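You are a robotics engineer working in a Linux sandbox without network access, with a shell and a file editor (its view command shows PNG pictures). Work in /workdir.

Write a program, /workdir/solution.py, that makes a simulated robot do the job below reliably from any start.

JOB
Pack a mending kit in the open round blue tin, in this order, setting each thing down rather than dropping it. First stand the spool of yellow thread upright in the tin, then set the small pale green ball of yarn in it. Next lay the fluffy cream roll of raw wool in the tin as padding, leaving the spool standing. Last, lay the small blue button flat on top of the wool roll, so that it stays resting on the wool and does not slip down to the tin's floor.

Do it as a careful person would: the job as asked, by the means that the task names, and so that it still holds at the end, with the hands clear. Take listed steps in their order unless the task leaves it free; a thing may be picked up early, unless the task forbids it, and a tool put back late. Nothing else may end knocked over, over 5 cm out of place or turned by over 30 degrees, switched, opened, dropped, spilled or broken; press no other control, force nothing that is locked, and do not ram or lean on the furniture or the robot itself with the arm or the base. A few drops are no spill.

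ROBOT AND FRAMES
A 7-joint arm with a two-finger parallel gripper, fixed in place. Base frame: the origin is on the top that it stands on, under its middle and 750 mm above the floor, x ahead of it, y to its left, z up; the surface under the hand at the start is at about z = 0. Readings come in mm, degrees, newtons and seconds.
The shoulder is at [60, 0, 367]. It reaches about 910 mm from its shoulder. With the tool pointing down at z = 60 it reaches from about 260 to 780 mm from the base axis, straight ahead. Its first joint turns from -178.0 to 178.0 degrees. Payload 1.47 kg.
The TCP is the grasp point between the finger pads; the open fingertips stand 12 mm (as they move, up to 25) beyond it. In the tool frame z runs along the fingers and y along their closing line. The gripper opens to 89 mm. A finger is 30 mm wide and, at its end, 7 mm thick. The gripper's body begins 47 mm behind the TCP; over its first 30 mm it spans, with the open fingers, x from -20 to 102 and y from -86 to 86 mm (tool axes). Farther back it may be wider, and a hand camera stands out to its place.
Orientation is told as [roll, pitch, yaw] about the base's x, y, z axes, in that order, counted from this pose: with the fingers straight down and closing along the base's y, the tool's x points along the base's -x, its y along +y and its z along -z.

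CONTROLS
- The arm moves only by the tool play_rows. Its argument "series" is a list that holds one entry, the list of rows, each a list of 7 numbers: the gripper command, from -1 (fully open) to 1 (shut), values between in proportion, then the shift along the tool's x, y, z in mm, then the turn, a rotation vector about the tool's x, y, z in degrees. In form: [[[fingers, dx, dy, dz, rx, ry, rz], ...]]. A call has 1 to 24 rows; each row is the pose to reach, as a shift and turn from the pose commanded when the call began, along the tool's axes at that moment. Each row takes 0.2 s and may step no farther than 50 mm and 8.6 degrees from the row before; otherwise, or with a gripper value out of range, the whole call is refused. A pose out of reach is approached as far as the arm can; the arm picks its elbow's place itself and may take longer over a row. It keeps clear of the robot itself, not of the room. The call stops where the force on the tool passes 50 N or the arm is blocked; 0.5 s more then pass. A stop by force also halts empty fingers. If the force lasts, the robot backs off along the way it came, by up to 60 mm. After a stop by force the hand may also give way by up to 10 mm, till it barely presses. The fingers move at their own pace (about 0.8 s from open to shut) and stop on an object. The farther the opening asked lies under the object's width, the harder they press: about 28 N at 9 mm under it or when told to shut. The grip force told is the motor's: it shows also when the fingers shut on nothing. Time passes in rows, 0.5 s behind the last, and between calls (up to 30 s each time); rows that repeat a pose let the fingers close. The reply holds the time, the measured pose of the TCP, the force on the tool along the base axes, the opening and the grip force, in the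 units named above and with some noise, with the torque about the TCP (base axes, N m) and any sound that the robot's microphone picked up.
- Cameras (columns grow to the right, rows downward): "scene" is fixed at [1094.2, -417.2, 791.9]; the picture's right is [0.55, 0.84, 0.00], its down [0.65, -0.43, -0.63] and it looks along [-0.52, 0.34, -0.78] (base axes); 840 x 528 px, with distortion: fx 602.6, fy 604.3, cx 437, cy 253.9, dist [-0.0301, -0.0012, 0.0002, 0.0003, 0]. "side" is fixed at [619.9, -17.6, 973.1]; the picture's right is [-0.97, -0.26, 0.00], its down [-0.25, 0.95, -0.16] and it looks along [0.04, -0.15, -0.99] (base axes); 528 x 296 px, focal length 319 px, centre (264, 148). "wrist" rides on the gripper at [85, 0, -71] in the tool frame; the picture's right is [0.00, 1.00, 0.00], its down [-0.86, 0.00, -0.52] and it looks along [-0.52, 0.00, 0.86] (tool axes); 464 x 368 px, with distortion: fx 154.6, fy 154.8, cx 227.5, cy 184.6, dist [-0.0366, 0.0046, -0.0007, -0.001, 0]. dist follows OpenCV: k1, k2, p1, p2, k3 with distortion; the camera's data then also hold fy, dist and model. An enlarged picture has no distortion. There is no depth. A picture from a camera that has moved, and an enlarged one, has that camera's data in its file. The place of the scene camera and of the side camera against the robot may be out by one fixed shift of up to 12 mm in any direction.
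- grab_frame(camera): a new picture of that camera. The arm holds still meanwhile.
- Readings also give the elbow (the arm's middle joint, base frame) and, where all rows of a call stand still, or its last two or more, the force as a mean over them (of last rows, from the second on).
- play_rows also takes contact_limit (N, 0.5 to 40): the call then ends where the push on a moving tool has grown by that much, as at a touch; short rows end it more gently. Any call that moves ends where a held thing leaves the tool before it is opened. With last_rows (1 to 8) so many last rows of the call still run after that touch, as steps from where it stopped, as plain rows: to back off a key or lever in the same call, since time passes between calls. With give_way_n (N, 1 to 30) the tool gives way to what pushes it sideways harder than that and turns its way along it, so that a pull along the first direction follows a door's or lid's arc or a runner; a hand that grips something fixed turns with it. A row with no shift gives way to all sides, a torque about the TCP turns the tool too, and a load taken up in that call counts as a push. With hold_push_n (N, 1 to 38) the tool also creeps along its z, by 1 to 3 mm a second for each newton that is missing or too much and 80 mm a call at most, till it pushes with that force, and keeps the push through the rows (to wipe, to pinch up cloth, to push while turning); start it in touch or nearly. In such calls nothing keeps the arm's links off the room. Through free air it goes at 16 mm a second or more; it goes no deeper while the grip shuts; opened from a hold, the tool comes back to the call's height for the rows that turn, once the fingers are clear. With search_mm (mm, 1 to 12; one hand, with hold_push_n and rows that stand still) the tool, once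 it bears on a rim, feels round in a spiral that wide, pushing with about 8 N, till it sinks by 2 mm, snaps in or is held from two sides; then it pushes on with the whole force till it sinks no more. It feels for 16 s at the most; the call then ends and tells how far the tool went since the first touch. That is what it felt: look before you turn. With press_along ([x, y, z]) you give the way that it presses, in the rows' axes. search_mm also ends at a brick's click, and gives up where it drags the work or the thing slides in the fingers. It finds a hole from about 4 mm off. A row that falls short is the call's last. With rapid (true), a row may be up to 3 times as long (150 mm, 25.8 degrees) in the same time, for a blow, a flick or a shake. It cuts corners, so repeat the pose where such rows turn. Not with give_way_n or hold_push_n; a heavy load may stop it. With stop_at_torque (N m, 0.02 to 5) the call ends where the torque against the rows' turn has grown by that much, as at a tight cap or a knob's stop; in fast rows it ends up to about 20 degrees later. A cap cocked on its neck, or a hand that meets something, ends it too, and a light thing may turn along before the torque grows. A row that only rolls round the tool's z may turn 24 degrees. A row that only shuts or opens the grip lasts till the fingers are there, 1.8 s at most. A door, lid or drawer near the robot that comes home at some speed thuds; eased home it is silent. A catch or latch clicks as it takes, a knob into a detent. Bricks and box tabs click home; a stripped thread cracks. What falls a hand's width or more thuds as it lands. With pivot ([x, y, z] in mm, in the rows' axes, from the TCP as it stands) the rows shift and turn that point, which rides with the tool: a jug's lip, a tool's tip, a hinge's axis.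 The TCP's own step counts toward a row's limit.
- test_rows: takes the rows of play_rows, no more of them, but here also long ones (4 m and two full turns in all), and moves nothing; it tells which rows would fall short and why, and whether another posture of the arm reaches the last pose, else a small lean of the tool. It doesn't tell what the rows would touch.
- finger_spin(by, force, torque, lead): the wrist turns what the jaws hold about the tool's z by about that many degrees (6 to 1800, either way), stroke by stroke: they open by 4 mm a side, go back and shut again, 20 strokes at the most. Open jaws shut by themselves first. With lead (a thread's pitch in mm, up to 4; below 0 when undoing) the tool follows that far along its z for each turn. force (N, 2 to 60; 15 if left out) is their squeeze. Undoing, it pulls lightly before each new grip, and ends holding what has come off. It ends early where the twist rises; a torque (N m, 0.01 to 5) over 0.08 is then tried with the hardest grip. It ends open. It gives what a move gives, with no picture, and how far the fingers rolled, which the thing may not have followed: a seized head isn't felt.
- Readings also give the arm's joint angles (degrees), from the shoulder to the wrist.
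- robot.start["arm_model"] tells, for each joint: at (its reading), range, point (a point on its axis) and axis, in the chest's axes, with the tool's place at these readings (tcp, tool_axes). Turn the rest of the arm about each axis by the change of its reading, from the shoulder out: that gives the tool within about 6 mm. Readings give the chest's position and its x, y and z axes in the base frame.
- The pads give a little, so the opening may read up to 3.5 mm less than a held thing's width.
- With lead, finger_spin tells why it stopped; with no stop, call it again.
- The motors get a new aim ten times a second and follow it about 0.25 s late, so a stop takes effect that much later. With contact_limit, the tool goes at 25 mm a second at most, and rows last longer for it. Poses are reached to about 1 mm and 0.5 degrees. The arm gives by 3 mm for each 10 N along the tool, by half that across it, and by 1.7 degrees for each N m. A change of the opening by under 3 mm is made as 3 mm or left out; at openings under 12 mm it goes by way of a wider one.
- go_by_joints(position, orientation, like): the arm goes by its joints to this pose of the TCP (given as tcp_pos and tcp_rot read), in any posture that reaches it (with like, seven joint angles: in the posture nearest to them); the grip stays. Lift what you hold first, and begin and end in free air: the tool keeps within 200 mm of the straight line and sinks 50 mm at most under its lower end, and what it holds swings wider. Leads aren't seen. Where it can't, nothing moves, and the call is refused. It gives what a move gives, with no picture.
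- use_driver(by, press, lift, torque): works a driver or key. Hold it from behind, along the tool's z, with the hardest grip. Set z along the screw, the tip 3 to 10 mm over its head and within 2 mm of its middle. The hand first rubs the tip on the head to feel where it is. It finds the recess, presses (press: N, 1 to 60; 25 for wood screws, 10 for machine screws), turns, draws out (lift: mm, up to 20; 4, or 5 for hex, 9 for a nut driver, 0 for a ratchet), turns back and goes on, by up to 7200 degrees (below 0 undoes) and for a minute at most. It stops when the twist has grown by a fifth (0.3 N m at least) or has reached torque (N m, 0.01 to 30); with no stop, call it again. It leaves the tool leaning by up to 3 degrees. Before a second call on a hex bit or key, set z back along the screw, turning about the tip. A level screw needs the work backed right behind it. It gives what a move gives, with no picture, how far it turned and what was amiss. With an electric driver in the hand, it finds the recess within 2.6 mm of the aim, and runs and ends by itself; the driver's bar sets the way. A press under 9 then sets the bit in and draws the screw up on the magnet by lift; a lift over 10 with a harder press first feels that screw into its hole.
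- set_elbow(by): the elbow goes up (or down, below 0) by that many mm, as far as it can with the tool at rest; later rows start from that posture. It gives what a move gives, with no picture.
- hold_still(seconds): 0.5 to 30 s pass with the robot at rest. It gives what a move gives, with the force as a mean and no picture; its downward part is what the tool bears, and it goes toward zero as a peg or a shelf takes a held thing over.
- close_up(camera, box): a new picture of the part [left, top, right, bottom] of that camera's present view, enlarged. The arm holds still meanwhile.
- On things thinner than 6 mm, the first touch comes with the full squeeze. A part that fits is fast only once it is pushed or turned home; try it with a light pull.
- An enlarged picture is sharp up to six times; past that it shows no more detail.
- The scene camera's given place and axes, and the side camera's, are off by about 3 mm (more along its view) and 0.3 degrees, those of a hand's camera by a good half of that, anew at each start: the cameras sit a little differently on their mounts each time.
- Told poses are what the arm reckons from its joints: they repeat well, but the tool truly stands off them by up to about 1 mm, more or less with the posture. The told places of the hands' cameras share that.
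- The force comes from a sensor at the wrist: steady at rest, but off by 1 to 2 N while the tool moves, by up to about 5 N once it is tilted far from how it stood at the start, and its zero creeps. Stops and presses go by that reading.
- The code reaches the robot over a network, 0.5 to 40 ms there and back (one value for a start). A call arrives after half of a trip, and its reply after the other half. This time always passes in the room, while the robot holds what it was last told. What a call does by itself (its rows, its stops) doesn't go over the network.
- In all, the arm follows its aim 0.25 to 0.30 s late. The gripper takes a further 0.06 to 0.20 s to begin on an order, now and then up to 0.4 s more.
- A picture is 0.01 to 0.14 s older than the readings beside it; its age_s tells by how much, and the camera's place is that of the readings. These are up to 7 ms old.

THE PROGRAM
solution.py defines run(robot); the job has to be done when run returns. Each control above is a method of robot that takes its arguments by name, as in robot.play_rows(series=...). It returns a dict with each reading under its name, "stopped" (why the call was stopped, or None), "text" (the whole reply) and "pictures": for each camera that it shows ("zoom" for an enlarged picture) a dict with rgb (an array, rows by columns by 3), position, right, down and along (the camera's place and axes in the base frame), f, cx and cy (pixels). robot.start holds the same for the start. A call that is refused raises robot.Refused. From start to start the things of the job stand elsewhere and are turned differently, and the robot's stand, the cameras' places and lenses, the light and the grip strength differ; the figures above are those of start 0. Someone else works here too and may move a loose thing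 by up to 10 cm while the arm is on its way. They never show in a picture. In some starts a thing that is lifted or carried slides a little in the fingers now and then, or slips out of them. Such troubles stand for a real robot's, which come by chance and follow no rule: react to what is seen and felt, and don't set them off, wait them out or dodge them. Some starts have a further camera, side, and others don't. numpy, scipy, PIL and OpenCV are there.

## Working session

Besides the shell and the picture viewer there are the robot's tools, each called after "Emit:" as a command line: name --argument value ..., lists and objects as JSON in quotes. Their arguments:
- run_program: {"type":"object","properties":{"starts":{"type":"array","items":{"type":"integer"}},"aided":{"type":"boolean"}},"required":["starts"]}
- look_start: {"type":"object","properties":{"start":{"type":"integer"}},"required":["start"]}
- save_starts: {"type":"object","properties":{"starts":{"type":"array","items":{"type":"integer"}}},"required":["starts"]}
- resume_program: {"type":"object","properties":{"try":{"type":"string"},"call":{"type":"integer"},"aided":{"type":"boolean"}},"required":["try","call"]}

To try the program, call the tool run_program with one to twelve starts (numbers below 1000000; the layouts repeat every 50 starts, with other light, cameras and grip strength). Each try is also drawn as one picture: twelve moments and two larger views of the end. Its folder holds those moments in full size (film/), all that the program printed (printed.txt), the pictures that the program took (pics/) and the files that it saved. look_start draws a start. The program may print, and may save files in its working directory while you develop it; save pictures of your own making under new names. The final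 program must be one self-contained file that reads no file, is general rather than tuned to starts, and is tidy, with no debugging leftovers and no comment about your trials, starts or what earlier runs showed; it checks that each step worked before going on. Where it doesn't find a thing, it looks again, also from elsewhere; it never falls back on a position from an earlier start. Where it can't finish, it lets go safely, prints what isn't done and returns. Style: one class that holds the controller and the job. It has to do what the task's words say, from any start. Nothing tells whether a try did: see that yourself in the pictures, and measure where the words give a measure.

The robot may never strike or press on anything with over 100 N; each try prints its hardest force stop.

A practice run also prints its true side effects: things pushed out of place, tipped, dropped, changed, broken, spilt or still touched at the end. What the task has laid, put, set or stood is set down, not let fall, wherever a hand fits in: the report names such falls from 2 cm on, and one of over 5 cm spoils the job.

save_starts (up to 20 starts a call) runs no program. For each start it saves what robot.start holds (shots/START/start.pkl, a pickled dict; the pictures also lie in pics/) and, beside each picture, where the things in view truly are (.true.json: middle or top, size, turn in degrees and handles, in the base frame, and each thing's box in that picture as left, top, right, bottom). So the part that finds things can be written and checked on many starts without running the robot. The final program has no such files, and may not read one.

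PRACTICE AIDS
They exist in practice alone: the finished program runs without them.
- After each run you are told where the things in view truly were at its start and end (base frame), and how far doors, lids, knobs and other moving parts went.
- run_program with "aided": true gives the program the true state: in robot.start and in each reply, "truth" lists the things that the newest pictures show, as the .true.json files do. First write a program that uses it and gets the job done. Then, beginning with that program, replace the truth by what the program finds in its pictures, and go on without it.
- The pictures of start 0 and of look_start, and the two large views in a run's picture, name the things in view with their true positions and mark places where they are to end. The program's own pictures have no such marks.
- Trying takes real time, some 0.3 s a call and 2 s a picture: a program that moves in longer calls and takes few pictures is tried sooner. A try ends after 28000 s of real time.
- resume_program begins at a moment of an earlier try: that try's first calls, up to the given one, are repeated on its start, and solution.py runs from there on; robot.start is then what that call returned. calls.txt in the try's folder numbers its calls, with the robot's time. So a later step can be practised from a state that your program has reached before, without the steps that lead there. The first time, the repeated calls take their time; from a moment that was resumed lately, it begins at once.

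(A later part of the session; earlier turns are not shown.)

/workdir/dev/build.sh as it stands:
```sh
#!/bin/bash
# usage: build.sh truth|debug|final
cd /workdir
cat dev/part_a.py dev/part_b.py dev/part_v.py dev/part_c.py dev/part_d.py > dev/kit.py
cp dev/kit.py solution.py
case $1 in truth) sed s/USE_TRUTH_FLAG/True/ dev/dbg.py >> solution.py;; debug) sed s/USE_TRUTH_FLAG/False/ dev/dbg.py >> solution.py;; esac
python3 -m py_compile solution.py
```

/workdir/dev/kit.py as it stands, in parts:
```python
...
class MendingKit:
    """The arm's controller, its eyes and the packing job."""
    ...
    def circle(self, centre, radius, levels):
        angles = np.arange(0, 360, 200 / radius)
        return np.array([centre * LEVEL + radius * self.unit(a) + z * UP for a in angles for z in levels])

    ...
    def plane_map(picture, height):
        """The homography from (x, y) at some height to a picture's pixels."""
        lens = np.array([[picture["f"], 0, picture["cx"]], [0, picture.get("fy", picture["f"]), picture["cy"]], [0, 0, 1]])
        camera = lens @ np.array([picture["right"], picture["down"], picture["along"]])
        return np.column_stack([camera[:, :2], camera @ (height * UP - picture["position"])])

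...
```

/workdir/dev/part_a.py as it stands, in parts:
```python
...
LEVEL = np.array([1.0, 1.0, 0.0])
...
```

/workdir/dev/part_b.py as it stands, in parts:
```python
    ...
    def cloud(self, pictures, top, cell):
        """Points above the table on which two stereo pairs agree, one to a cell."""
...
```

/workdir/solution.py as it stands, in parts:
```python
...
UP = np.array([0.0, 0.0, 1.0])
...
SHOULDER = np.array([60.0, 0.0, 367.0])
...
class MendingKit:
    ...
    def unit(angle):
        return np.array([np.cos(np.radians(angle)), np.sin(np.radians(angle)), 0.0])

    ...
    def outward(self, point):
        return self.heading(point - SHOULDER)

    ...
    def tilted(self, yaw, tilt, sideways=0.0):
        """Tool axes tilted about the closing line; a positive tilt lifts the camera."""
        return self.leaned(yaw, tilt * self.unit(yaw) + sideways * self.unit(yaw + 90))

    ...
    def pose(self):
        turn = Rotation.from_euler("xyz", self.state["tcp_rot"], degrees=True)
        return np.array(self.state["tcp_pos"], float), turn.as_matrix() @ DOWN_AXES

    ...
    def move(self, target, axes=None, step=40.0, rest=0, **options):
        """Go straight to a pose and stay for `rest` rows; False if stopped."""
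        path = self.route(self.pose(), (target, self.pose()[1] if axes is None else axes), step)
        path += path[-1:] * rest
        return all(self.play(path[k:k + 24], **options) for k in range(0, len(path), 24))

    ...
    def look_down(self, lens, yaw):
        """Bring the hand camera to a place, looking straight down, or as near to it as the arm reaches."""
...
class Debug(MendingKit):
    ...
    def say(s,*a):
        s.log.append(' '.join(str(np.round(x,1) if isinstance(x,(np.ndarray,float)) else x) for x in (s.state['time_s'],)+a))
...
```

View /workdir/start0/pics/000_scene.png

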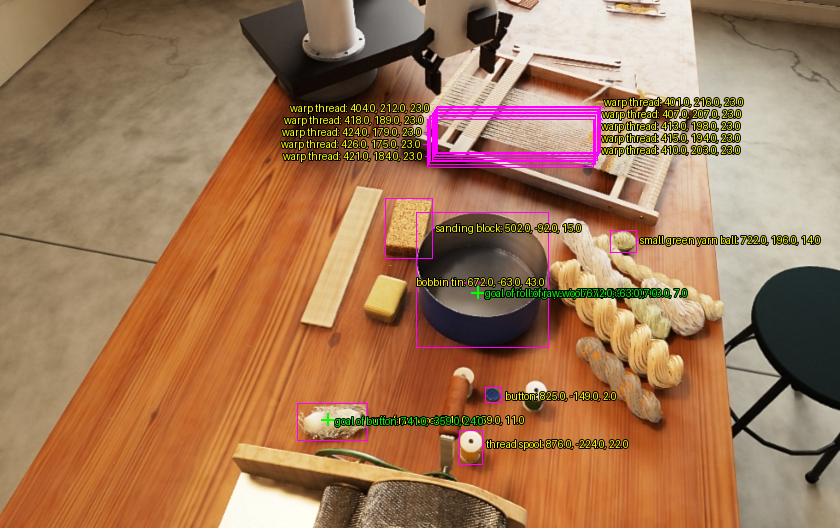

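```bash
cd /workdir && ls runs && cat runs/010_start0/log.txt | head -70 && echo ---- && cat runs/010_start36/log.txt | head -60; cat shots/0/pics/000_scene.true.json | python3 -c "
import json,sys
d=json.load(sys.stdin)
for t in (d if isinstance(d,list) else d.get('things',d)): print(t)" | cut -c1-230
```

```text
003_start0
004_start0
005_start10
005_start6
006_start10
007_start9
008_start9
009_start9
010_start0
010_start36
14.5 way spool yaw-out -25 lean 48 gap 44 cost 7.9 total 41.9 least -2.4 spare 9 [ 861.6 -212.2   45.7] lift 40 back 70 cpu 2.9 [3872, 2433]
24.1 PICK spool False gap 44.1 ([873.0, -282.0, 22.0], -76.0, 0)
34.6 way spool yaw-out 8 lean 48 gap 44 cost 7.8 total 22.4 least 5.1 spare 4 [ 854.7 -278.4   45.7] lift 40 back 70 cpu 1.7 [2628, 2760]
45.8 SHORT  far as the arm can: row 5 (row 5: joint 1 at its end (1 is at the shoulder); short by 3.0 mm and 0.0 degrees)
47.5 SHORT  far as the arm can: row 6 (row 6: joint 1 at its end (1 is at the shoulder); short by 3.0 mm and 0.0 degrees)
49.1 PICK spool False gap 0.0 ([876.0, -281.0, 22.0], -76.0, 0)
60.2 way spool yaw-out 8 lean 48 gap 44 cost 7.8 total 29.2 least 3.6 spare 1 [ 857.7 -277.4   45.7] lift 40 back 70 cpu 2.1 [2628, 2572]
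71.0 SHORT  far as the arm can: row 3 (row 3: joint 1 at its end (1 is at the shoulder); short by 4.0 mm and 0.0 degrees)
72.8 SHORT  far as the arm can: row 6 (row 6: joint 1 at its end (1 is at the shoulder); short by 3.0 mm and 0.0 degrees)
73.6 SHORT far as the arm can: row 1 (row 1: joint 1 at its end (1 is at the shoulder); short by 26.0 mm and 0.0 degrees)
75.3 PICK spool False gap 0.0 ([876.0, -281.0, 22.0], -76.0, 0)
86.3 way spool yaw-out 8 lean 48 gap 44 cost 7.8 total 30.5 least 2.9 spare 1 [ 857.7 -277.4   45.7] lift 40 back 70 cpu 1.4 [2668, 2600]
96.7 SHORT  far as the arm can: row 3 (row 3: joint 1 at its end (1 is at the shoulder); short by 4.0 mm and 0.0 degrees)
98.5 SHORT  far as the arm can: row 6 (row 6: joint 1 at its end (1 is at the shoulder); short by 4.0 mm and 0.0 degrees)
99.3 SHORT far as the arm can: row 1 (row 1: joint 1 at its end (1 is at the shoulder); short by 28.0 mm and 0.0 degrees)
101.0 PICK spool False gap 0.0 ([876.0, -281.0, 22.0], -76.0, 0)
111.8 way spool yaw-out 8 lean 48 gap 44 cost 7.8 total 30.0 least 2.9 spare 1 [ 857.7 -277.4   45.7] lift 40 back 70 cpu 1.1 [2765, 2689]
121.4 SHORT  far as the arm can: row 2 (row 2: joint 1 at its end (1 is at the shoulder); short by 4.0 mm and 0.0 degrees)
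123.2 SHORT  far as the arm can: row 6 (row 6: joint 1 at its end (1 is at the shoulder); short by 3.0 mm and 0.0 degrees)
124.0 SHORT far as the arm can: row 1 (row 1: joint 1 at its end (1 is at the shoulder); short by 29.0 mm and 0.0 degrees)
125.8 PICK spool False gap 0.0 ([876.0, -281.0, 22.0], -76.0, 0)
137.0 way spool yaw-out 8 lean 48 gap 44 cost 7.8 total 33.4 least 2.2 spare 1 [ 857.7 -277.4   45.7] lift 40 back 70 cpu 1.5 [2824, 2624]
146.8 SHORT  far as the arm can: row 1 (row 1: joint 1 at its end (1 is at the shoulder); short by 3.0 mm and 0.0 degrees)
148.7 SHORT  far as the arm can: row 7 (row 7: joint 1 at its end (1 is at the shoulder); short by 4.0 mm and 0.0 degrees)
149.5 SHORT far as the arm can: row 1 (row 1: joint 1 at its end (1 is at the shoulder); short by 28.0 mm and 0.0 degrees)
151.3 PICK spool False gap 0.0 ([876.0, -281.0, 22.0], -76.0, 0)
162.0 way spool yaw-out 8 lean 48 gap 44 cost 7.8 total 31.7 least 2.5 spare 1 [ 857.7 -277.4   45.7] lift 40 back 70 cpu 1.4 [2511, 2548]
172.3 SHORT  far as the arm can: row 3 (row 3: joint 1 at its end (1 is at the shoulder); short by 4.0 mm and 0.0 degrees)
174.1 SHORT  far as the arm can: row 6 (row 6: joint 1 at its end (1 is at the shoulder); short by 4.0 mm and 0.0 degrees)
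174.9 SHORT far as the arm can: row 1 (row 1: joint 1 at its end (1 is at the shoulder); short by 28.0 mm and 0.0 degrees)
176.7 PICK spool False gap 0.0 ([876.0, -281.0, 22.0], -76.0, 0)
187.7 way spool yaw-out 8 lean 48 gap 44 cost 7.8 total 32.4 least 2.3 spare 1 [ 857.7 -277.4   45.7] lift 40 back 70 cpu 1.5 [2856, 2555]
197.9 SHORT  far as the arm can: row 2 (row 2: joint 1 at its end (1 is at the shoulder); short by 4.0 mm and 0.0 degrees)
199.9 SHORT  far as the arm can: row 7 (row 7: joint 1 at its end (1 is at the shoulder); short by 4.0 mm and 0.0 degrees)
200.7 SHORT far as the arm can: row 1 (row 1: joint 1 at its end (1 is at the shoulder); short by 27.0 mm and 0.0 degrees)
202.4 PICK spool False gap 0.0 ([876.0, -281.0, 22.0], -76.0, 0)
213.5 way spool yaw-out 8 lean 48 gap 44 cost 7.8 total 31.3 least 2.7 spare 1 [ 857.7 -277.4   45.7] lift 40 back 70 cpu 1.5 [2441, 2517]
224.8 SHORT  far as the arm can: row 1 (row 1: joint 1 at its end (1 is at the shoulder); short by 3.0 mm and 0.0 degrees)
226.7 SHORT  far as the arm can: row 7 (row 7: joint 1 at its end (1 is at the shoulder); short by 4.0 mm and 0.0 degrees)
227.5 SHORT far as the arm can: row 1 (row 1: joint 1 at its end (1 is at the shoulder); short by 28.0 mm and 0.0 degrees)
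229.2 PICK spool False gap 0.0 ([876.0, -281.0, 22.0], -76.0, 0)
240.8 way spool yaw-out 8 lean 48 gap 44 cost 7.8 total 31.9 least 2.4 spare 1 [ 857.7 -277.4   45.7] lift 40 back 70 cpu 1.2 [2813, 2637]
250.6 SHORT  far as the arm can: row 1 (row 1: joint 1 at its end (1 is at the shoulder); short by 3.0 mm and 0.0 degrees)
252.6 SHORT  far as the arm can: row 7 (row 7: joint 1 at its end (1 is at the shoulder); short by 4.0 mm and 0.0 degrees)
254.1 SHORT far as the arm can: row 1 (row 1: joint 1 at its end (1 is at the shoulder); short by 28.0 mm and 0.0 degrees)
255.9 PICK spool False gap 0.0 ([876.0, -281.0, 22.0], -76.0, 0)
258.5 SHORT  far as the arm can: row 1 (row 1: joint 1 at its end (1 is at the shoulder); short by 4.0 mm and 0.0 degrees)
----
12.6 way spool yaw-out -57 lean 48 gap 44 cost 8.0 total 21.6 least 3.9 spare 21 [660.4 466.2  45.7] lift 40 back 35 cpu 5.3 [3035, 2119]
36.4 PICK spool True gap 27.5 ([676.0, 460.0, 33.0], 6.0, 0)
36.4 way spool yaw-out 85 lean 48 gap 42 cost 0.5 total 1.6 least 11.8 spare 122 [388.4 462.9  49.7] lift 12 back 0 cpu 2.5 [3035, 2119]
60.1 STOP [387.6, 463.3, 50.1] [-0.2, -0.1, 1.1] stopped in row 20: the force on the tool changed by as much as was ask
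60.1 touch 0.4
64.9 PUT spool True [373.3 475.3   4. ] ([372.0, 475.0, 26.0], 166.0, 0)
73.5 INSPECT ['spool']
78.9 way ball yaw-out 56 lean 39 gap 46 cost 3.4 total 20.6 least -1.0 spare 93 [275.9 644.   31.8] lift 40 back 0 cpu 4.8 [7234, 528]
100.8 PICK ball True gap 24.1 ([271.0, 648.0, 25.0], None, None)
100.8 way ball yaw-out -85 lean 39 gap 39 cost 0.5 total 0.6 least 16.1 spare 136 [458.1 398.1  35.8] lift 12 back 0 cpu 0.7 [7234, 528]
122.6 STOP [458.4, 398.0, 36.3] [0.1, 0.0, 1.4] stopped in row 22: the force on the tool changed by as much as was ask
122.6 touch 0.5
127.4 PUT ball True [463.3 393.9   4. ] ([463.0, 394.0, 18.0], None, None)
135.4 INSPECT ['spool', 'ball']
141.2 way wool yaw-out -23 lean 30 gap 73 cost 4.0 total 4.9 least 12.2 spare 78 [673.9 392.3  30.3] lift 12 back 70 cpu 2.3 [2389, 2447]
159.1 PICK wool True gap 44.9 ([680.0, 394.0, 23.0], 26.0, 6)
159.1 way wool yaw-out 0 lean 30 gap 60 cost 2.1 total 2.2 least 9.7 spare 210 [445.4 458.   34.3] lift 12 back 0 cpu 2.7 [2389, 2447]
175.7 STOP [444.6, 458.1, 34.4] [-0.2, 0.0, 0.3] stopped in row 20: the force on the tool changed by as much as was ask
175.7 touch 0.1
180.4 PUT wool True [447.3 461.3   4. ] ([447.0, 464.0, 15.0], 65.0, 0)
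185.8 INSPECT ['spool', 'ball', 'wool']
190.6 way button yaw-out 88 lean 18 gap 30 cost 2.4 total 11.7 least 2.1 spare 196 [411.2 290.4  28.9] lift 40 back 35 cpu 7.7 [4068, 530]
214.1 STOP [411.0, 290.2, 28.4] [0.0, 0.3, 0.6] stopped in row 10: the force on the tool changed by as much as was ask
214.1 touch 0.0
217.0 PICK button False gap 0.0 ([413.0, 292.0, 2.0], -174.0, 0)
230.8 way button yaw-out 56 lean 18 gap 30 cost 2.3 total 10.7 least 2.1 spare 159 [407.7 293.   28.9] lift 40 back 0 cpu 7.4 [4182, 526]
252.6 STOP [407.7, 292.5, 28.4] [0.4, 0.5, -0.1] stopped in row 10: the force on the tool changed by as much as was ask
252.6 touch 0.0
256.2 STOP [407.3, 292.5, 36.8] [0.4, 0.0, -0.2] stopped in row 3: the held thing left the tool; the commanded pose is 
256.2 PICK button False gap 0.0 ([413.0, 291.0, 2.0], -172.0, 0)
268.8 way button yaw-out 104 lean 32 gap 30 cost 4.0 total 8.9 least 4.1 spare 202 [414.4 289.9  29.6] lift 40 back 35 cpu 9.4 [3937, 527]
294.6 STOP [414.2, 290.2, 29.2] [0.2, 0.4, 0.9] stopped in row 9: the force on the tool changed by as much as was aske
294.6 touch 0.1
298.4 PICK button True gap 21.1 ([412.0, 292.0, 13.0], -165.0, 0)
298.4 way button yaw-out 0 lean 32 gap 31 cost 0.0 total 0.1 least 20.0 spare 218 [446.2 460.   54.6] lift 12 back 0 cpu 0.1 [3181, 527]
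304.3 STOP [435.6, 344.7, 179.2] [0.2, 0.4, -0.1] stopped in row 8: the held thing left the tool; the commanded pose is 
304.3 PUT button False None ([398.0, 248.0, 12.0], 86.0, 92)
315.3 way button yaw-out 8 lean 18 gap 34 cost 0.7 total 1.8 least 7.1 spare 122 [405.  294.2  53.9] lift 12 back 35 cpu 4.1 [3944, 537]
332.7 touch None
332.7 PICK button False gap 34.0 ([403.0, 292.0, 11.0], -94.0, 90)
342.4 way button yaw-out 0 lean 18 gap 34 cost 0.7 total 1.9 least 7.6 spare 121 [405.3 293.9  53.9] lift 12 back 35 cpu 4.9 [4505, 529]
360.3 touch None
360.3 PICK button False gap 34.0 ([403.0, 292.0, 11.0], -94.0, 90)
369.5 way button yaw-out 0 lean 18 gap 34 cost 0.7 total 1.9 least 7.6 spare 121 [405.3 293.9  53.9] lift 12 back 35 cpu 4.4 [4153, 534]
386.7 touch None
386.7 PICK button False gap 34.0 ([403.0, 292.0, 11.0], -94.0, 90)
395.9 way button yaw-out 0 lean 18 gap 34 cost 0.7 total 1.9 least 7.6 spare 121 [405.3 293.9  53.9] lift 12 back 35 cpu 4.8 [4203, 528]
413.4 touch None
413.4 PICK button False gap 34.0 ([403.0, 292.0, 11.0], -94.0, 90)
{'name': 'thread spool', 'centre': [876.0, -224.0, 22.0], 'size': [28.0, 28.0, 43.0], 'yaw': -80.0, 'tilt': 0, 'foot_top_z': [0.0, 43.0], 'box': [459, 430, 482, 464]}
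{'name': 'bobbin tin', 'centre': [672.0, -63.0, 43.0], 'size': [196.0, 196.0, 85.0], 'yaw': -45.0, 'tilt': 0, 'foot_top_z': [0.0, 85.0], 'box': [416, 212, 548, 347]}
{'name': 'small green yarn ball', 'centre': [722.0, 196.0, 14.0], 'corners': [[733.0, 212.0, 14.0], [706.0, 203.0, 12.0], [714.0, 180.0, 16.0], [738.0, 187.0, 9.0]], 'top_z': 29.0, 'box': [610, 230, 636, 252]}
{'name': 'roll of raw wool', 'centre': [741.0, -359.0, 11.0], 'size': [84.0, 39.0, 21.0], 'yaw': -116.0, 'tilt': 0, 'foot_top_z': [0.0, 21.0], 'box': [297, 403, 367, 440]}
{'name': 'button', 'centre': [825.0, -149.0, 2.0], 'size': [22.0, 21.0, 4.0], 'yaw': -158.0, 'tilt': 0, 'foot_top_z': [0.0, 4.0], 'box': [485, 387, 501, 402]}
{'name': 'sanding block', 'centre': [502.0, -92.0, 15.0], 'size': [110.0, 62.0, 30.0], 'yaw': -41.0, 'tilt': 0, 'foot_top_z': [0.0, 30.0], 'box': [385, 198, 432, 258]}
{'name': 'warp thread', 'centre': [426.0, 175.0, 23.0], 'corners': [[567.0, 270.0, 24.0], [286.0, 81.0, 24.0], [286.0, 81.0, 24.0], [567.0, 270.0, 24.0]], 'top_z': 24.0, 'box': [427, 119, 593, 167]}
{'name': 'warp thread', 'centre': [424.0, 179.0, 23.0], 'corners': [[564.0, 274.0, 24.0], [284.0, 85.0, 24.0], [284.0, 85.0, 24.0], [564.0, 274.0, 24.0]], 'top_z': 24.0, 'box': [428, 119, 594, 164]}
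{'name': 'warp thread', 'centre': [421.0, 184.0, 23.0], 'corners': [[561.0, 278.0, 24.0], [280.0, 90.0, 24.0], [280.0, 90.0, 24.0], [561.0, 278.0, 24.0]], 'top_z': 24.0, 'box': [429, 116, 595, 164]}
{'name': 'warp thread', 'centre': [418.0, 189.0, 23.0], 'corners': [[559.0, 283.0, 24.0], [278.0, 94.0, 24.0], [278.0, 94.0, 24.0], [559.0, 283.0, 24.0]], 'top_z': 24.0, 'box': [430, 115, 595, 161]}
{'name': 'warp thread', 'centre': [415.0, 194.0, 23.0], 'corners': [[556.0, 287.0, 24.0], [274.0, 100.0, 24.0], [274.0, 100.0, 24.0], [556.0, 287.0, 24.0]], 'top_z': 24.0, 'box': [432, 113, 597, 160]}
{'name': 'warp thread', 'centre': [413.0, 198.0, 23.0], 'corners': [[553.0, 292.0, 24.0], [272.0, 104.0, 24.0], [272.0, 104.0, 24.0], [553.0, 292.0, 24.0]], 'top_z': 24.0, 'box': [433, 112, 597, 158]}
{'name': 'warp thread', 'centre': [410.0, 203.0, 23.0], 'corners': [[551.0, 296.0, 24.0], [269.0, 110.0, 24.0], [269.0, 110.0, 24.0], [551.0, 296.0, 24.0]], 'top_z': 24.0, 'box': [434, 110, 597, 156]}
{'name': 'warp thread', 'centre': [407.0, 207.0, 23.0], 'corners': [[548.0, 301.0, 24.0], [266.0, 113.0, 24.0], [266.0, 113.0, 24.0], [548.0, 301.0, 24.0]], 'top_z': 24.0, 'box': [435, 109, 598, 155]}
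{'name': 'warp thread', 'centre': [404.0, 212.0, 23.0], 'corners': [[545.0, 305.0, 24.0], [263.0, 119.0, 24.0], [263.0, 119.0, 24.0], [545.0, 305.0, 24.0]], 'top_z': 24.0, 'box': [436, 107, 599, 153]}
{'name': 'warp thread', 'centre': [401.0, 216.0, 23.0], 'corners': [[542.0, 309.0, 24.0], [261.0, 123.0, 24.0], [261.0, 123.0, 24.0], [542.0, 309.0, 24.0]], 'top_z': 24.0, 'box': [437, 106, 600, 152]}
```

```bash
cd /workdir && cat > dev/off.py <<'EOF'
import pickle, sys, numpy as np, cv2
sys.path.insert(0,'/workdir/dev')
import importlib, kit
from kit import *
class R:
    def __init__(s,start): s.start=start
def load(run):
    d=pickle.load(open(f'/workdir/runs/{run}/rec.pkl','rb')); m=MendingKit(R(d['start'])); return d,m
def ortho(m,p,c,half,z,px=2):
    n=int(2*half*px); A=np.array([[0,-1/px,c[0]+half],[-1/px,0,c[1]+half],[0,0,1]])
    return cv2.warpPerspective(p['rgb'],m.plane_map(p,z)@A,(n,n),flags=cv2.INTER_CUBIC|cv2.WARP_INVERSE_MAP)
def draw(im,pts,c,half,px=2,zmax=100):
    im=(im*0.6).astype(np.uint8)
    for p in pts[np.argsort(pts[:,2])]:
        col=cv2.applyColorMap(np.uint8([[np.clip(p[2]/zmax*255,0,255)]]),cv2.COLORMAP_JET)[0,0][::-1].tolist()
        cv2.circle(im,(int((c[1]+half-p[1])*px),int((c[0]+half-p[0])*px)),2,col,-1)
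    return im
def save(n,im): cv2.imwrite(n,im[...,::-1])
EOF
cat > dev/t1.py <<'EOF'
from off import *
d,m=load('010_start36')
for p in d['pics'][:30]: print(p['idx'],p['stage'][:2],p['item'],round(p['f']),np.round(p['position']))
EOF
cd dev && python3 t1.py
```

```text
0 ['wide_photo', 'find_tin']  252 [324. 315. 420.]
1 ['wide_photo', 'study'] spool 252 [591. 394. 347.]
2 ['photo_of', 'study'] spool 737 [591. 394. 347.]
3 ['wide_photo', 'map_clutter'] spool 252 [610. 370. 347.]
4 ['photo_of', 'map_clutter'] spool 737 [610. 370. 347.]
5 ['wide_photo', 'map_clutter'] spool 252 [566. 375. 347.]
6 ['photo_of', 'map_clutter'] spool 742 [566. 375. 347.]
7 ['photo_of', 'pick'] spool 621 [654. 468. 206.]
8 ['put', 'put'] spool 143 [387. 467. 286.]
9 ['wide_photo', 'inspect'] spool 252 [345. 339. 348.]
10 ['photo_of', 'inspect'] spool 566 [345. 339. 348.]
11 ['wide_photo', 'study'] ball 252 [238. 545. 350.]
12 ['photo_of', 'study'] ball 754 [238. 545. 350.]
13 ['wide_photo', 'map_clutter'] ball 252 [268. 535. 349.]
14 ['photo_of', 'map_clutter'] ball 744 [268. 535. 350.]
15 ['wide_photo', 'map_clutter'] ball 252 [229. 514. 351.]
16 ['photo_of', 'map_clutter'] ball 751 [229. 514. 351.]
17 ['photo_of', 'pick'] ball 565 [264. 661. 189.]
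18 ['put', 'put'] ball 143 [476. 385. 268.]
19 ['wide_photo', 'inspect'] ball 252 [344. 338. 347.]
20 ['photo_of', 'inspect'] ball 562 [344. 338. 347.]
21 ['wide_photo', 'study'] wool 252 [585. 334. 352.]
22 ['photo_of', 'study'] wool 753 [585. 334. 352.]
23 ['wide_photo', 'map_clutter'] wool 252 [601. 307. 351.]
24 ['photo_of', 'map_clutter'] wool 753 [601. 307. 351.]
25 ['wide_photo', 'map_clutter'] wool 252 [558. 316. 352.]
26 ['photo_of', 'map_clutter'] wool 751 [558. 316. 352.]
27 ['photo_of', 'pick'] wool 558 [690. 396. 183.]
28 ['put', 'put'] wool 143 [470. 487. 262.]
29 ['wide_photo', 'inspect'] wool 252 [344. 339. 349.]
```

```bash
cd /workdir/dev && cat > t1.py <<'EOF'
from off import *
d,m=load('010_start36'); P=d['pics']
rows=[]
for k,name in ((1,'spool'),(11,'ball')):
    t=P[k]['truth'][name]; c=np.array(t['centre'])*LEVEL
    far=m.cloud([P[k],P[k+2],P[k+4]],235,6); near=m.cloud([P[k+1],P[k+3],P[k+5]],100,3)
    rows.append(np.hstack([draw(ortho(m,P[k],c,250,0,1),far,c,250,1,200),draw(ortho(m,P[k+1],c,83.4,0,3),near,c,83.4,3,60)[:500,:500],ortho(m,P[k+1],c,83.4,0,3)[:500,:500]]))
save('m1.png',np.vstack(rows))
EOF
python3 t1.py
```

```text
(no output)
```

View /workdir/dev/m1.png

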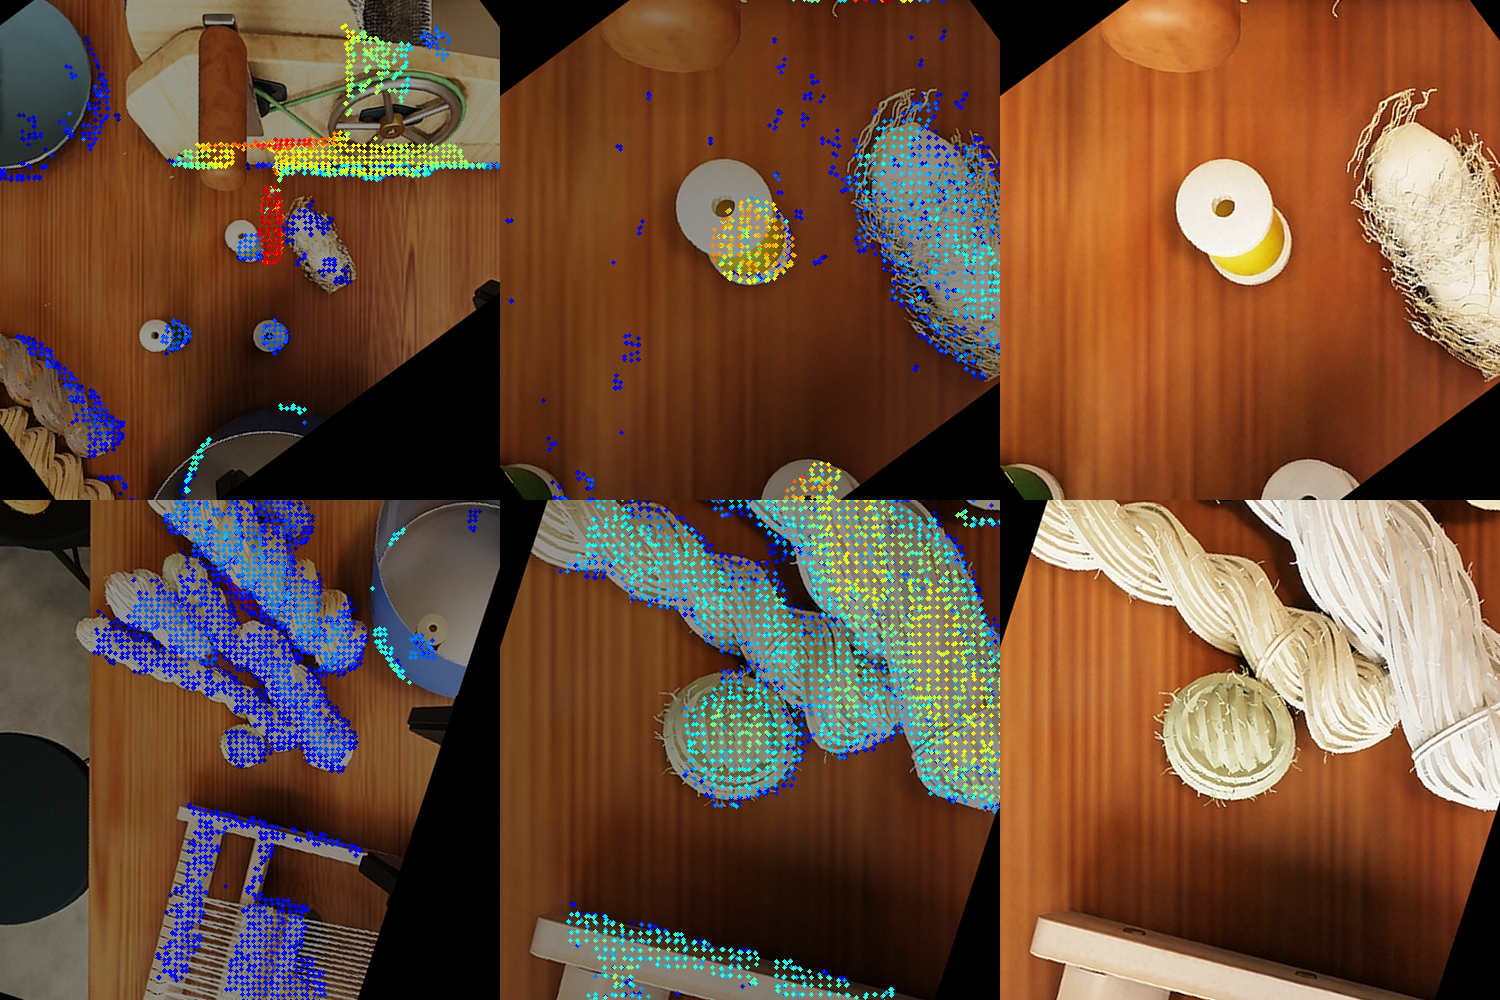

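```bash
cd /workdir && ls runs/010_start0 && head -c 1200 runs/010_start0/calls.txt && python3 -c "
import pickle,numpy as np
np.set_printoptions(precision=1,suppress=True,linewidth=200)
s=pickle.load(open('shots/0/start.pkl','rb'))
print(s.keys())
print(s['arm_model'])
for k in range(40):
    s=pickle.load(open(f'shots/{k}/start.pkl','rb')); print(k,s['joint angles'],s['tcp_pos'],s['tcp_rot'])
"; cat dev/geo.py | head -60
```

```text
calls.txt
film
film.png
log.txt
pics
printed.txt
rec.pkl
solution.py
1 5.4 s play_rows
2 8.2 s play_rows
3 8.3 s close_up
4 11.3 s play_rows
5 11.4 s close_up
6 11.4 s close_up
7 12.8 s play_rows
8 12.8 s close_up
9 12.9 s close_up
10 14.5 s play_rows
11 14.5 s close_up
12 14.6 s close_up
13 20.6 s play_rows
14 22.3 s play_rows
15 24.1 s play_rows
16 24.1 s close_up
17 25.5 s play_rows
18 27.2 s play_rows
19 29.8 s play_rows
20 29.9 s close_up
21 31.4 s play_rows
22 31.5 s close_up
23 31.5 s close_up
24 32.9 s play_rows
25 33.0 s close_up
26 33.0 s close_up
27 34.6 s play_rows
28 34.6 s close_up
29 34.6 s close_up
30 38.8 s play_rows
31 40.6 s play_rows
32 42.4 s play_rows
33 42.4 s close_up
34 44.2 s play_rows
35 45.8 s play_rows
36 47.5 s play_rows
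37 49.1 s play_rows
38 50.9 s play_rows
39 51.8 s play_rows
40 53.3 s play_rows
41 55.0 s play_rows
42 57.0 s play_rows
43 57.1 s close_up
44 57.1 s close_up
45 58.5 s play_rows
46 58.5 s close_up
47 58.6 s close_up
48 60.2 s play_rows
49 60.2 s close_up
50 60.2 s close_up
51 64.7 s play_rows
52 66.5 s play_rows
53 68.2 s play_rows
54 68.3 s close_up
55 69.9 s play_rows
56 71.0 s play_rows
57 72.8 s play_rows
58 73.6 s play_rows
59 75.3 s play_rows
60 77.1 s play_rows
61 77.9 s play_rows
62 79.4 s play_dict_keys(['stopped', 'text', 'time_s', 'tcp_pos', 'tcp_rot', 'force', 'torque', 'finger_gap', 'grip_force', 'joint angles', 'elbow', 'chest position', 'chest axes', 'pictures', 'arm_model'])
{'at': [-89.25, 42.14, 102.21, 132.93, -45.74, 66.34, -140.62], 'range': [[-175.0, 175.0], [-116.0, 118.0], [-175.0, 175.0], [-3.0, 181.0], [-175.0, 175.0], [-95.0, 178.0], [-175.0, 175.0]], 'point': [[60.0, 0.0, 0.0], [60.0, 0.0, 0.0], [62.6, -196.6, 217.3], [113.8, -187.7, 224.8], [408.3, -17.8, 136.9], [408.3, -17.8, 136.9], [467.0, 30.4, 39.9]], 'axis': [[0.0, 0.0, 1.0], [0.9999, 0.013, 0.0], [0.0088, -0.6708, 0.7416], [-0.2209, 0.722, 0.6557], [0.7081, 0.581, -0.4012], [-0.6344, 0.773, -0.0004], [0.0003, -0.0002, -1.0]], 'slides': [False, False, False, False, False, False, False], 'tcp': [467.1, 30.4, -109.9], 'tool_axes': [[-1.0, 0.0, -0.0003], [0.0, 1.0, -0.0002], [0.0003, -0.0002, -1.0]]}
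0 [-89.3, 42.1, 102.2, 132.9, -45.7, 66.3, -140.6] [467.0, 30.6, 257.3] [0.0, 0.0, 0.0]
1 [107.6, -52.7, -75.7, 113.5, -50.5, 86.5, -135.2] [517.9, 54.3, 336.1] [0.0, 0.1, -0.1]
2 [90.1, -31.9, -69.2, 132.1, -33.2, 64.5, -140.0] [453.5, 94.0, 290.0] [0.0, 0.0, 0.0]
3 [59.5, -10.5, 7.1, 138.4, 1.6, 52.1, -114.7] [215.0, 360.2, 268.0] [-0.1, 0.0, 0.2]
4 [42.1, -23.0, 3.6, 151.7, 1.9, 51.4, -135.6] [286.3, 232.8, 256.3] [-0.1, 0.2, -0.2]
5 [78.1, -14.2, 5.8, 135.7, 1.7, 58.4, -97.1] [98.9, 385.5, 303.8] [0.0, 0.0, 0.0]
6 [81.3, -28.1, -57.7, 141.8, -28.3, 57.5, -137.1] [405.4, 128.1, 265.2] [-0.1, 0.0, 0.1]
7 [75.8, -30.0, -68.1, 132.8, -31.4, 63.1, -153.9] [462.7, 7.5, 288.1] [0.0, 0.0, 0.0]
8 [62.5, 1.3, 7.4, 114.5, -0.2, 64.2, -110.0] [224.4, 448.1, 332.9] [0.0, 0.0, 0.0]
9 [43.4, -21.2, 7.5, 145.1, 3.2, 55.9, -131.5] [277.3, 270.3, 284.5] [0.0, 0.0, 0.0]
10 [79.9, -34.7, -72.1, 133.3, -37.1, 64.1, -150.3] [462.6, 2.8, 276.0] [0.0, 0.0, 0.0]
11 [2.2, 7.4, 24.2, 121.5, -3.8, 51.8, -151.4] [491.7, 208.4, 253.1] [0.0, 0.0, 0.0]
12 [63.9, 0.0, 6.6, 129.1, 0.0, 50.9, -109.6] [208.1, 417.4, 257.2] [0.0, 0.0, 0.1]
13 [54.9, 3.8, 6.4, 109.6, -0.5, 66.6, -118.5] [298.1, 431.7, 344.1] [0.0, 0.0, 0.0]
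14 [87.2, 60.4, -113.7, 124.9, 52.7, 90.2, 135.8] [463.3, -5.2, 331.9] [0.0, 0.0, 0.1]
15 [36.3, -2.2, 6.6, 132.0, 0.4, 50.3, -137.3] [374.9, 292.9, 255.6] [0.0, 0.0, 0.0]
16 [24.7, 5.5, 13.0, 117.7, -1.5, 57.0, -141.6] [445.7, 293.7, 284.8] [0.0, 0.0, 0.0]
17 [92.8, -34.8, -88.3, 128.4, -41.2, 60.1, -151.7] [499.2, -17.6, 241.9] [0.0, -0.1, 0.1]
18 [7.7, 5.0, 20.0, 119.2, -2.1, 56.1, -151.1] [486.9, 219.8, 281.1] [0.0, -0.1, -0.1]
19 [67.4, -5.6, 6.1, 125.8, 0.7, 59.7, -106.8] [182.3, 417.0, 311.6] [0.0, 0.0, 0.0]
20 [81.6, 8.2, 5.9, 110.9, -1.0, 61.0, -92.1] [84.6, 505.6, 304.3] [0.0, 0.0, 0.0]
21 [46.2, -3.0, 5.5, 132.7, 0.4, 50.2, -128.6] [324.1, 334.5, 255.9] [0.0, 0.0, 0.0]
22 [52.2, 2.8, 6.2, 114.9, -0.3, 62.3, -121.4] [313.3, 410.3, 319.8] [0.0, 0.0, 0.0]
23 [90.7, -36.5, -66.5, 129.6, -35.3, 70.8, -137.8] [451.2, 92.3, 315.2] [0.0, 0.0, 0.1]
24 [36.0, -4.7, 5.3, 133.9, 0.5, 50.8, -139.0] [373.9, 276.5, 259.9] [-0.1, 0.0, 0.0]
25 [57.4, -20.9, 6.6, 152.4, 3.1, 48.4, -118.5] [204.0, 295.1, 242.8] [-0.1, 0.0, 0.0]
26 [57.5, -17.1, 7.3, 135.8, 2.3, 61.1, -116.6] [218.1, 344.0, 318.8] [0.1, -0.2, 0.0]
27 [57.6, 3.4, 6.1, 114.0, -0.4, 62.7, -116.0] [275.5, 434.6, 321.1] [-0.1, 0.0, 0.0]
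28 [-84.0, -48.9, 57.2, 131.8, 39.5, 82.2, 135.0] [417.7, -59.0, 347.5] [-0.2, 0.1, 0.2]
29 [5.7, 8.2, 24.3, 121.5, -4.3, 51.1, -147.5] [479.3, 236.0, 248.4] [0.1, 0.0, 0.0]
30 [40.4, -16.2, 6.6, 134.5, 2.0, 61.6, -134.3] [319.1, 282.5, 321.4] [0.0, 0.0, 0.0]
31 [43.9, -26.8, -0.7, 149.9, -0.3, 56.9, -136.3] [293.0, 219.3, 283.5] [0.0, 0.0, -0.2]
32 [61.4, -29.8, -34.1, 144.8, -18.4, 61.8, -140.2] [367.1, 137.1, 299.4] [0.1, 0.0, 0.0]
33 [63.6, -12.3, 6.8, 139.5, 1.8, 52.8, -111.1] [188.1, 362.6, 271.6] [0.0, 0.0, 0.2]
34 [76.7, -11.8, 5.8, 127.4, 1.3, 64.4, -98.2] [110.6, 407.0, 339.1] [0.0, 0.0, 0.0]
35 [-99.2, -54.2, 72.5, 130.1, 52.0, 78.9, 128.6] [457.7, -73.4, 286.0] [-0.1, -0.1, 0.1]
36 [9.4, 7.3, 24.2, 120.2, -3.7, 53.2, -144.3] [465.3, 262.5, 262.1] [0.0, 0.0, 0.0]
37 [41.4, -15.7, 5.0, 148.9, 1.9, 46.7, -135.1] [301.7, 253.7, 237.9] [0.0, 0.0, 0.1]
38 [-95.8, -52.3, 68.8, 127.5, 48.2, 81.6, 132.6] [459.3, -57.6, 315.8] [0.0, 0.0, 0.0]
39 [-94.9, 39.8, 94.8, 130.7, -45.9, 62.6, -153.2] [483.1, -55.3, 238.7] [0.1, 0.0, -0.1]
import sys; sys.path.insert(0,'dev')
from base import *
import cv2
out=pickle.load(open('runs/004_start0/geo.pkl','rb'))
def ortho(pic,p,R,ax,off=0,s=3):
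    a=np.arange(-130,130,1/s); z=np.arange(-270,50,1/s)
    A,Z=np.meshgrid(a,z)
    P=p+A[...,None]*R[:,ax]+Z[...,None]*R[:,2]+off*R[:,1-ax]
    d=P-pic['position']; w=d@pic['along']
    u=pic['cx']+pic['f']*(d@pic['right'])/w; v=pic['cy']+pic['f']*(d@pic['down'])/w
    im=cv2.remap(np.ascontiguousarray(pic['rgb'][...,::-1]),u.astype('f4'),v.astype('f4'),cv2.INTER_CUBIC)
    im=(255*(im/255)**.7).astype('u1')
    g=im.copy()
    for k in range(-120,130,20): cv2.line(g,((k+130)*s,0),((k+130)*s,2000),(0,255,0),1); cv2.putText(im,str(k),((k+130)*s,12),0,.4,(0,255,255));cv2.putText(g,str(k),((k+130)*s,12),0,.4,(0,255,255))
    for k in range(-260,50,20): cv2.line(g,(0,(k+270)*s),(2000,(k+270)*s),(0,255,0),1); cv2.putText(im,str(k),(0,(k+270)*s),0,.4,(0,255,255));cv2.putText(g,str(k),(0,(k+270)*s),0,.4,(0,255,255))
    return cv2.addWeighted(im,.65,g,.35,0)
ims={}
for tag,o,sc,w in out:
    ims[tag]=ortho(sc,np.array(o['tcp_pos']),rot_of(o['tcp_rot']),0 if tag[0]=='y' else 1)
cv2.imwrite('dev/m1.png',np.hstack([ims['y-1'],ims['y1']]))
cv2.imwrite('dev/m2.png',np.vstack([np.hstack([ims['x-1'][200:],ims['x0'][200:]]),np.hstack([ims['x0.3'][200:],ims['x1'][200:]])]))
```

```bash
cd /workdir && cat > dev/exp1.py <<'EOF'

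def run(robot):
    d=Debug(robot); s=d
    J=lambda t: s.say(t,s.state['joint angles'],s.state['tcp_pos'],s.state['elbow'])
    try:
        J('start')
        j=s.state['joint angles']; p,a=s.pose()
        s.move(SHOULDER*LEVEL+(600 if j[1]>0 else 330)*s.unit(s.outward(p))+300*UP); J('moved')
        s.state=robot.set_elbow(by=300); J('elbow'); s.say(s.state['text'][:300])
        tin=np.array(s.true['tin']['centre'])*LEVEL; out=s.outward(tin)
        s.look_down(tin-150*s.unit(out)+420*UP,out); J('look')
        s.move(SHOULDER*LEVEL+800*s.unit(out-15)+250*UP,s.tilted(out-15,45)); J('far')
        s.move(SHOULDER*LEVEL+800*s.unit(out-15)+250*UP,s.tilted(out+60,45)); J('far2')
        s.move(tin+250*UP,s.tilted(out+120,30)); J('side')
        s.move(tin+250*UP,s.tilted(out-120,30)); J('side2')
        s.look_down(tin-150*s.unit(out)+420*UP,out); J('look')
        s.move(SHOULDER*LEVEL+800*s.unit(out-15)+250*UP,s.tilted(out-15,45)); J('far')
    finally:
        open('log.txt','w').write('\n'.join(d.log)+'\n')
EOF
dev/build.sh truth && cat dev/exp1.py >> solution.py
```

```text
(no output)
```

Emit:
run_program --starts '[0,14,28,1]' --aided true

```text
start 0: the program ran to its end; ended at 41 s after 12 calls; force stops 0; side effects: none; picture: runs/011_start0/film.png
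truly, at the start (base frame, mm): thread spool middle [876.0, -224.0, 22.0], turned -80.0 degrees; bobbin tin middle [672.0, -63.0, 43.0], turned -45.0 degrees; small green yarn ball middle [722.0, 196.0, 14.0]; roll of raw wool middle [741.0, -359.0, 11.0], turned -116.0 degrees; button middle [825.0, -149.0, 2.0], turned -158.0 degrees; sanding block middle [502.0, -92.0, 15.0], turned -41.0 degrees; warp thread middle [426.0, 175.0, 23.0]; warp thread middle [424.0, 179.0, 23.0]; warp thread middle [421.0, 184.0, 23.0]; warp thread middle [418.0, 189.0, 23.0]; warp thread middle [415.0, 194.0, 23.0]; warp thread middle [413.0, 198.0, 23.0]; warp thread middle [410.0, 203.0, 23.0]; warp thread middle [407.0, 207.0, 23.0]; warp thread middle [404.0, 212.0, 23.0]; warp thread middle [401.0, 216.0, 23.0]
truly, at the end (base frame, mm): thread spool middle [876.0, -224.0, 22.0], turned -80.0 degrees; bobbin tin middle [672.0, -63.0, 43.0], turned -45.0 degrees; small green yarn ball middle [722.0, 196.0, 14.0]; roll of raw wool middle [741.0, -359.0, 11.0], turned -116.0 degrees; button middle [825.0, -149.0, 2.0], turned -158.0 degrees; drum carder crank middle [971.0, -348.0, 106.0], turned to 0.0 degrees (shut 0.0, open 360.0); licker-in roller middle [894.0, -418.0, 79.0], turned to 0.0 degrees (shut 0.0, open 360.0); thread spool middle [796.0, -180.0, 22.0], turned -45.0 degrees; thread spool middle [866.0, -109.0, 22.0], turned 35.0 degrees; waxing sponge middle [608.0, -197.0, 14.0]; grey and orange skein middle [907.0, 11.0, 17.0]; thick straw skein middle [832.0, 63.0, 27.0]; wide shed stick middle [481.0, -205.0, 4.0], turned -45.0 degrees; blue needle dish middle [1146.0, -169.0, 13.0], turned -45.0 degrees; sanding block middle [502.0, -92.0, 15.0], turned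 -41.0 degrees; small red skein middle [815.0, 90.0, 8.0]
truly, parts that move: drum carder crank turns from 0 (shut) to 360 (open) degrees: 0 at the start, 0 to 0 on the way, 0 at the end; licker-in roller turns from 0 (shut) to 360 (open) degrees: 0 at the start, 0 to 0 on the way, 0 at the end

start 14: the program ran to its end; ended at 43 s after 12 calls; force stops 0; side effects: none; picture: runs/011_start14/film.png
truly, at the start (base frame, mm): thread spool middle [632.0, 484.0, 22.0], turned 68.0 degrees; bobbin tin middle [420.0, 430.0, 43.0], turned 0.0 degrees; small green yarn ball middle [272.0, 649.0, 14.0]; roll of raw wool middle [643.0, 355.0, 11.0], turned -106.0 degrees; button middle [659.0, 274.0, 2.0], turned 90.0 degrees; wide shed stick middle [385.0, 195.0, 4.0], turned 0.0 degrees; waxing sponge middle [470.0, 290.0, 14.0]
truly, at the end (base frame, mm): thread spool middle [632.0, 484.0, 22.0], turned 68.0 degrees; bobbin tin middle [420.0, 430.0, 43.0], turned 0.0 degrees; small green yarn ball middle [272.0, 649.0, 14.0]; roll of raw wool middle [643.0, 355.0, 11.0], turned -106.0 degrees; button middle [659.0, 274.0, 2.0], turned 90.0 degrees; drum carder crank middle [833.0, 440.0, 106.0], turned to 0.0 degrees (shut 0.0, open 360.0); licker-in roller middle [828.0, 336.0, 79.0], turned to 0.0 degrees (shut 0.0, open 360.0); thread spool middle [590.0, 435.0, 22.0], turned 0.0 degrees; thread spool middle [590.0, 535.0, 22.0], turned 80.0 degrees; grey and orange skein middle [534.0, 649.0, 17.0]; blue needle dish middle [830.0, 690.0, 13.0], turned 0.0 degrees; short copper needle middle [829.0, 710.0, 6.0], turned 0.0 degrees; short copper needle middle [829.0, 720.0, 6.0], turned -2.0 degrees; waxing sponge middle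 [470.0, 290.0, 14.0]; thick straw skein middle [444.0, 633.0, 27.0]; small red skein middle [413.0, 639.0, 8.0]
truly, parts that move: licker-in roller turns from 0 (shut) to 360 (open) degrees: 0 at the start, 0 to 0 on the way, 0 at the end; drum carder crank turns from 0 (shut) to 360 (open) degrees: 0 at the start, 0 to 0 on the way, 0 at the end

start 28: the program ran to its end; ended at 41 s after 12 calls; force stops 0; side effects: none; picture: runs/011_start28/film.png
truly, at the start (base frame, mm): thread spool middle [735.0, 467.0, 22.0], turned 169.0 degrees; bobbin tin middle [520.0, 430.0, 43.0], turned 0.0 degrees; small green yarn ball middle [372.0, 649.0, 14.0]; roll of raw wool middle [736.0, 300.0, 11.0], turned 18.0 degrees; button middle [765.0, 208.0, 2.0], turned 135.0 degrees; wide shed stick middle [485.0, 195.0, 4.0], turned 0.0 degrees
truly, at the end (base frame, mm): thread spool middle [735.0, 467.0, 22.0], turned 169.0 degrees; bobbin tin middle [520.0, 430.0, 43.0], turned 0.0 degrees; small green yarn ball middle [372.0, 649.0, 14.0]; roll of raw wool middle [736.0, 300.0, 11.0], turned 18.0 degrees; button middle [765.0, 208.0, 2.0], turned 135.0 degrees; drum carder crank middle [933.0, 440.0, 106.0], turned to 0.0 degrees (shut 0.0, open 360.0); licker-in roller middle [928.0, 336.0, 79.0], turned to 0.0 degrees (shut 0.0, open 360.0); thread spool middle [690.0, 435.0, 22.0], turned 0.0 degrees; thread spool middle [690.0, 535.0, 22.0], turned 80.0 degrees; waxing sponge middle [570.0, 290.0, 14.0]; grey and orange skein middle [634.0, 649.0, 17.0]; thick straw skein middle [544.0, 633.0, 27.0]; wide shed stick middle [485.0, 195.0, 4.0], turned 0.0 degrees; sanding block middle [420.0, 290.0, 15.0], turned 4.0 degrees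; blue needle dish middle [930.0, 690.0, 13.0], turned 0.0 degrees; small red skein middle [513.0, 639.0, 8.0]
truly, parts that move: drum carder crank turns from 0 (shut) to 360 (open) degrees: 0 at the start, 0 to 0 on the way, 0 at the end; licker-in roller turns from 0 (shut) to 360 (open) degrees: 0 at the start, 0 to 0 on the way, 0 at the end

start 1: the program ran to its end; ended at 39 s after 12 calls; force stops 0; side effects: none; picture: runs/011_start1/film.png
truly, at the start (base frame, mm): thread spool middle [717.0, 469.0, 22.0], turned 94.0 degrees; bobbin tin middle [470.0, 430.0, 43.0], turned 0.0 degrees; small green yarn ball middle [322.0, 649.0, 14.0]; roll of raw wool middle [666.0, 320.0, 11.0], turned 42.0 degrees; button middle [674.0, 163.0, 2.0], turned 75.0 degrees; wide shed stick middle [435.0, 195.0, 4.0], turned 0.0 degrees; waxing sponge middle [520.0, 290.0, 14.0]; sanding block middle [370.0, 290.0, 15.0], turned 4.0 degrees
truly, at the end (base frame, mm): thread spool middle [717.0, 469.0, 22.0], turned 94.0 degrees; bobbin tin middle [470.0, 430.0, 43.0], turned 0.0 degrees; small green yarn ball middle [322.0, 649.0, 14.0]; roll of raw wool middle [666.0, 320.0, 11.0], turned 42.0 degrees; button middle [674.0, 163.0, 2.0], turned 75.0 degrees; drum carder crank middle [883.0, 440.0, 106.0], turned to 0.0 degrees (shut 0.0, open 360.0); licker-in roller middle [878.0, 336.0, 79.0], turned to 0.0 degrees (shut 0.0, open 360.0); thread spool middle [640.0, 435.0, 22.0], turned 0.0 degrees; thread spool middle [640.0, 535.0, 22.0], turned 80.0 degrees; waxing sponge middle [520.0, 290.0, 14.0]; grey and orange skein middle [584.0, 649.0, 17.0]; blue needle dish middle [880.0, 690.0, 13.0], turned 0.0 degrees; thick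 straw skein middle [494.0, 633.0, 27.0]; short copper needle middle [879.0, 710.0, 6.0], turned 0.0 degrees; short copper needle middle [879.0, 720.0, 6.0], turned -2.0 degrees; small red skein middle [463.0, 639.0, 8.0]
truly, parts that move: drum carder crank turns from 0 (shut) to 360 (open) degrees: 0 at the start, 0 to 0 on the way, 0 at the end; licker-in roller turns from 0 (shut) to 360 (open) degrees: 0 at the start, 0 to 0 on the way, 0 at the end
```

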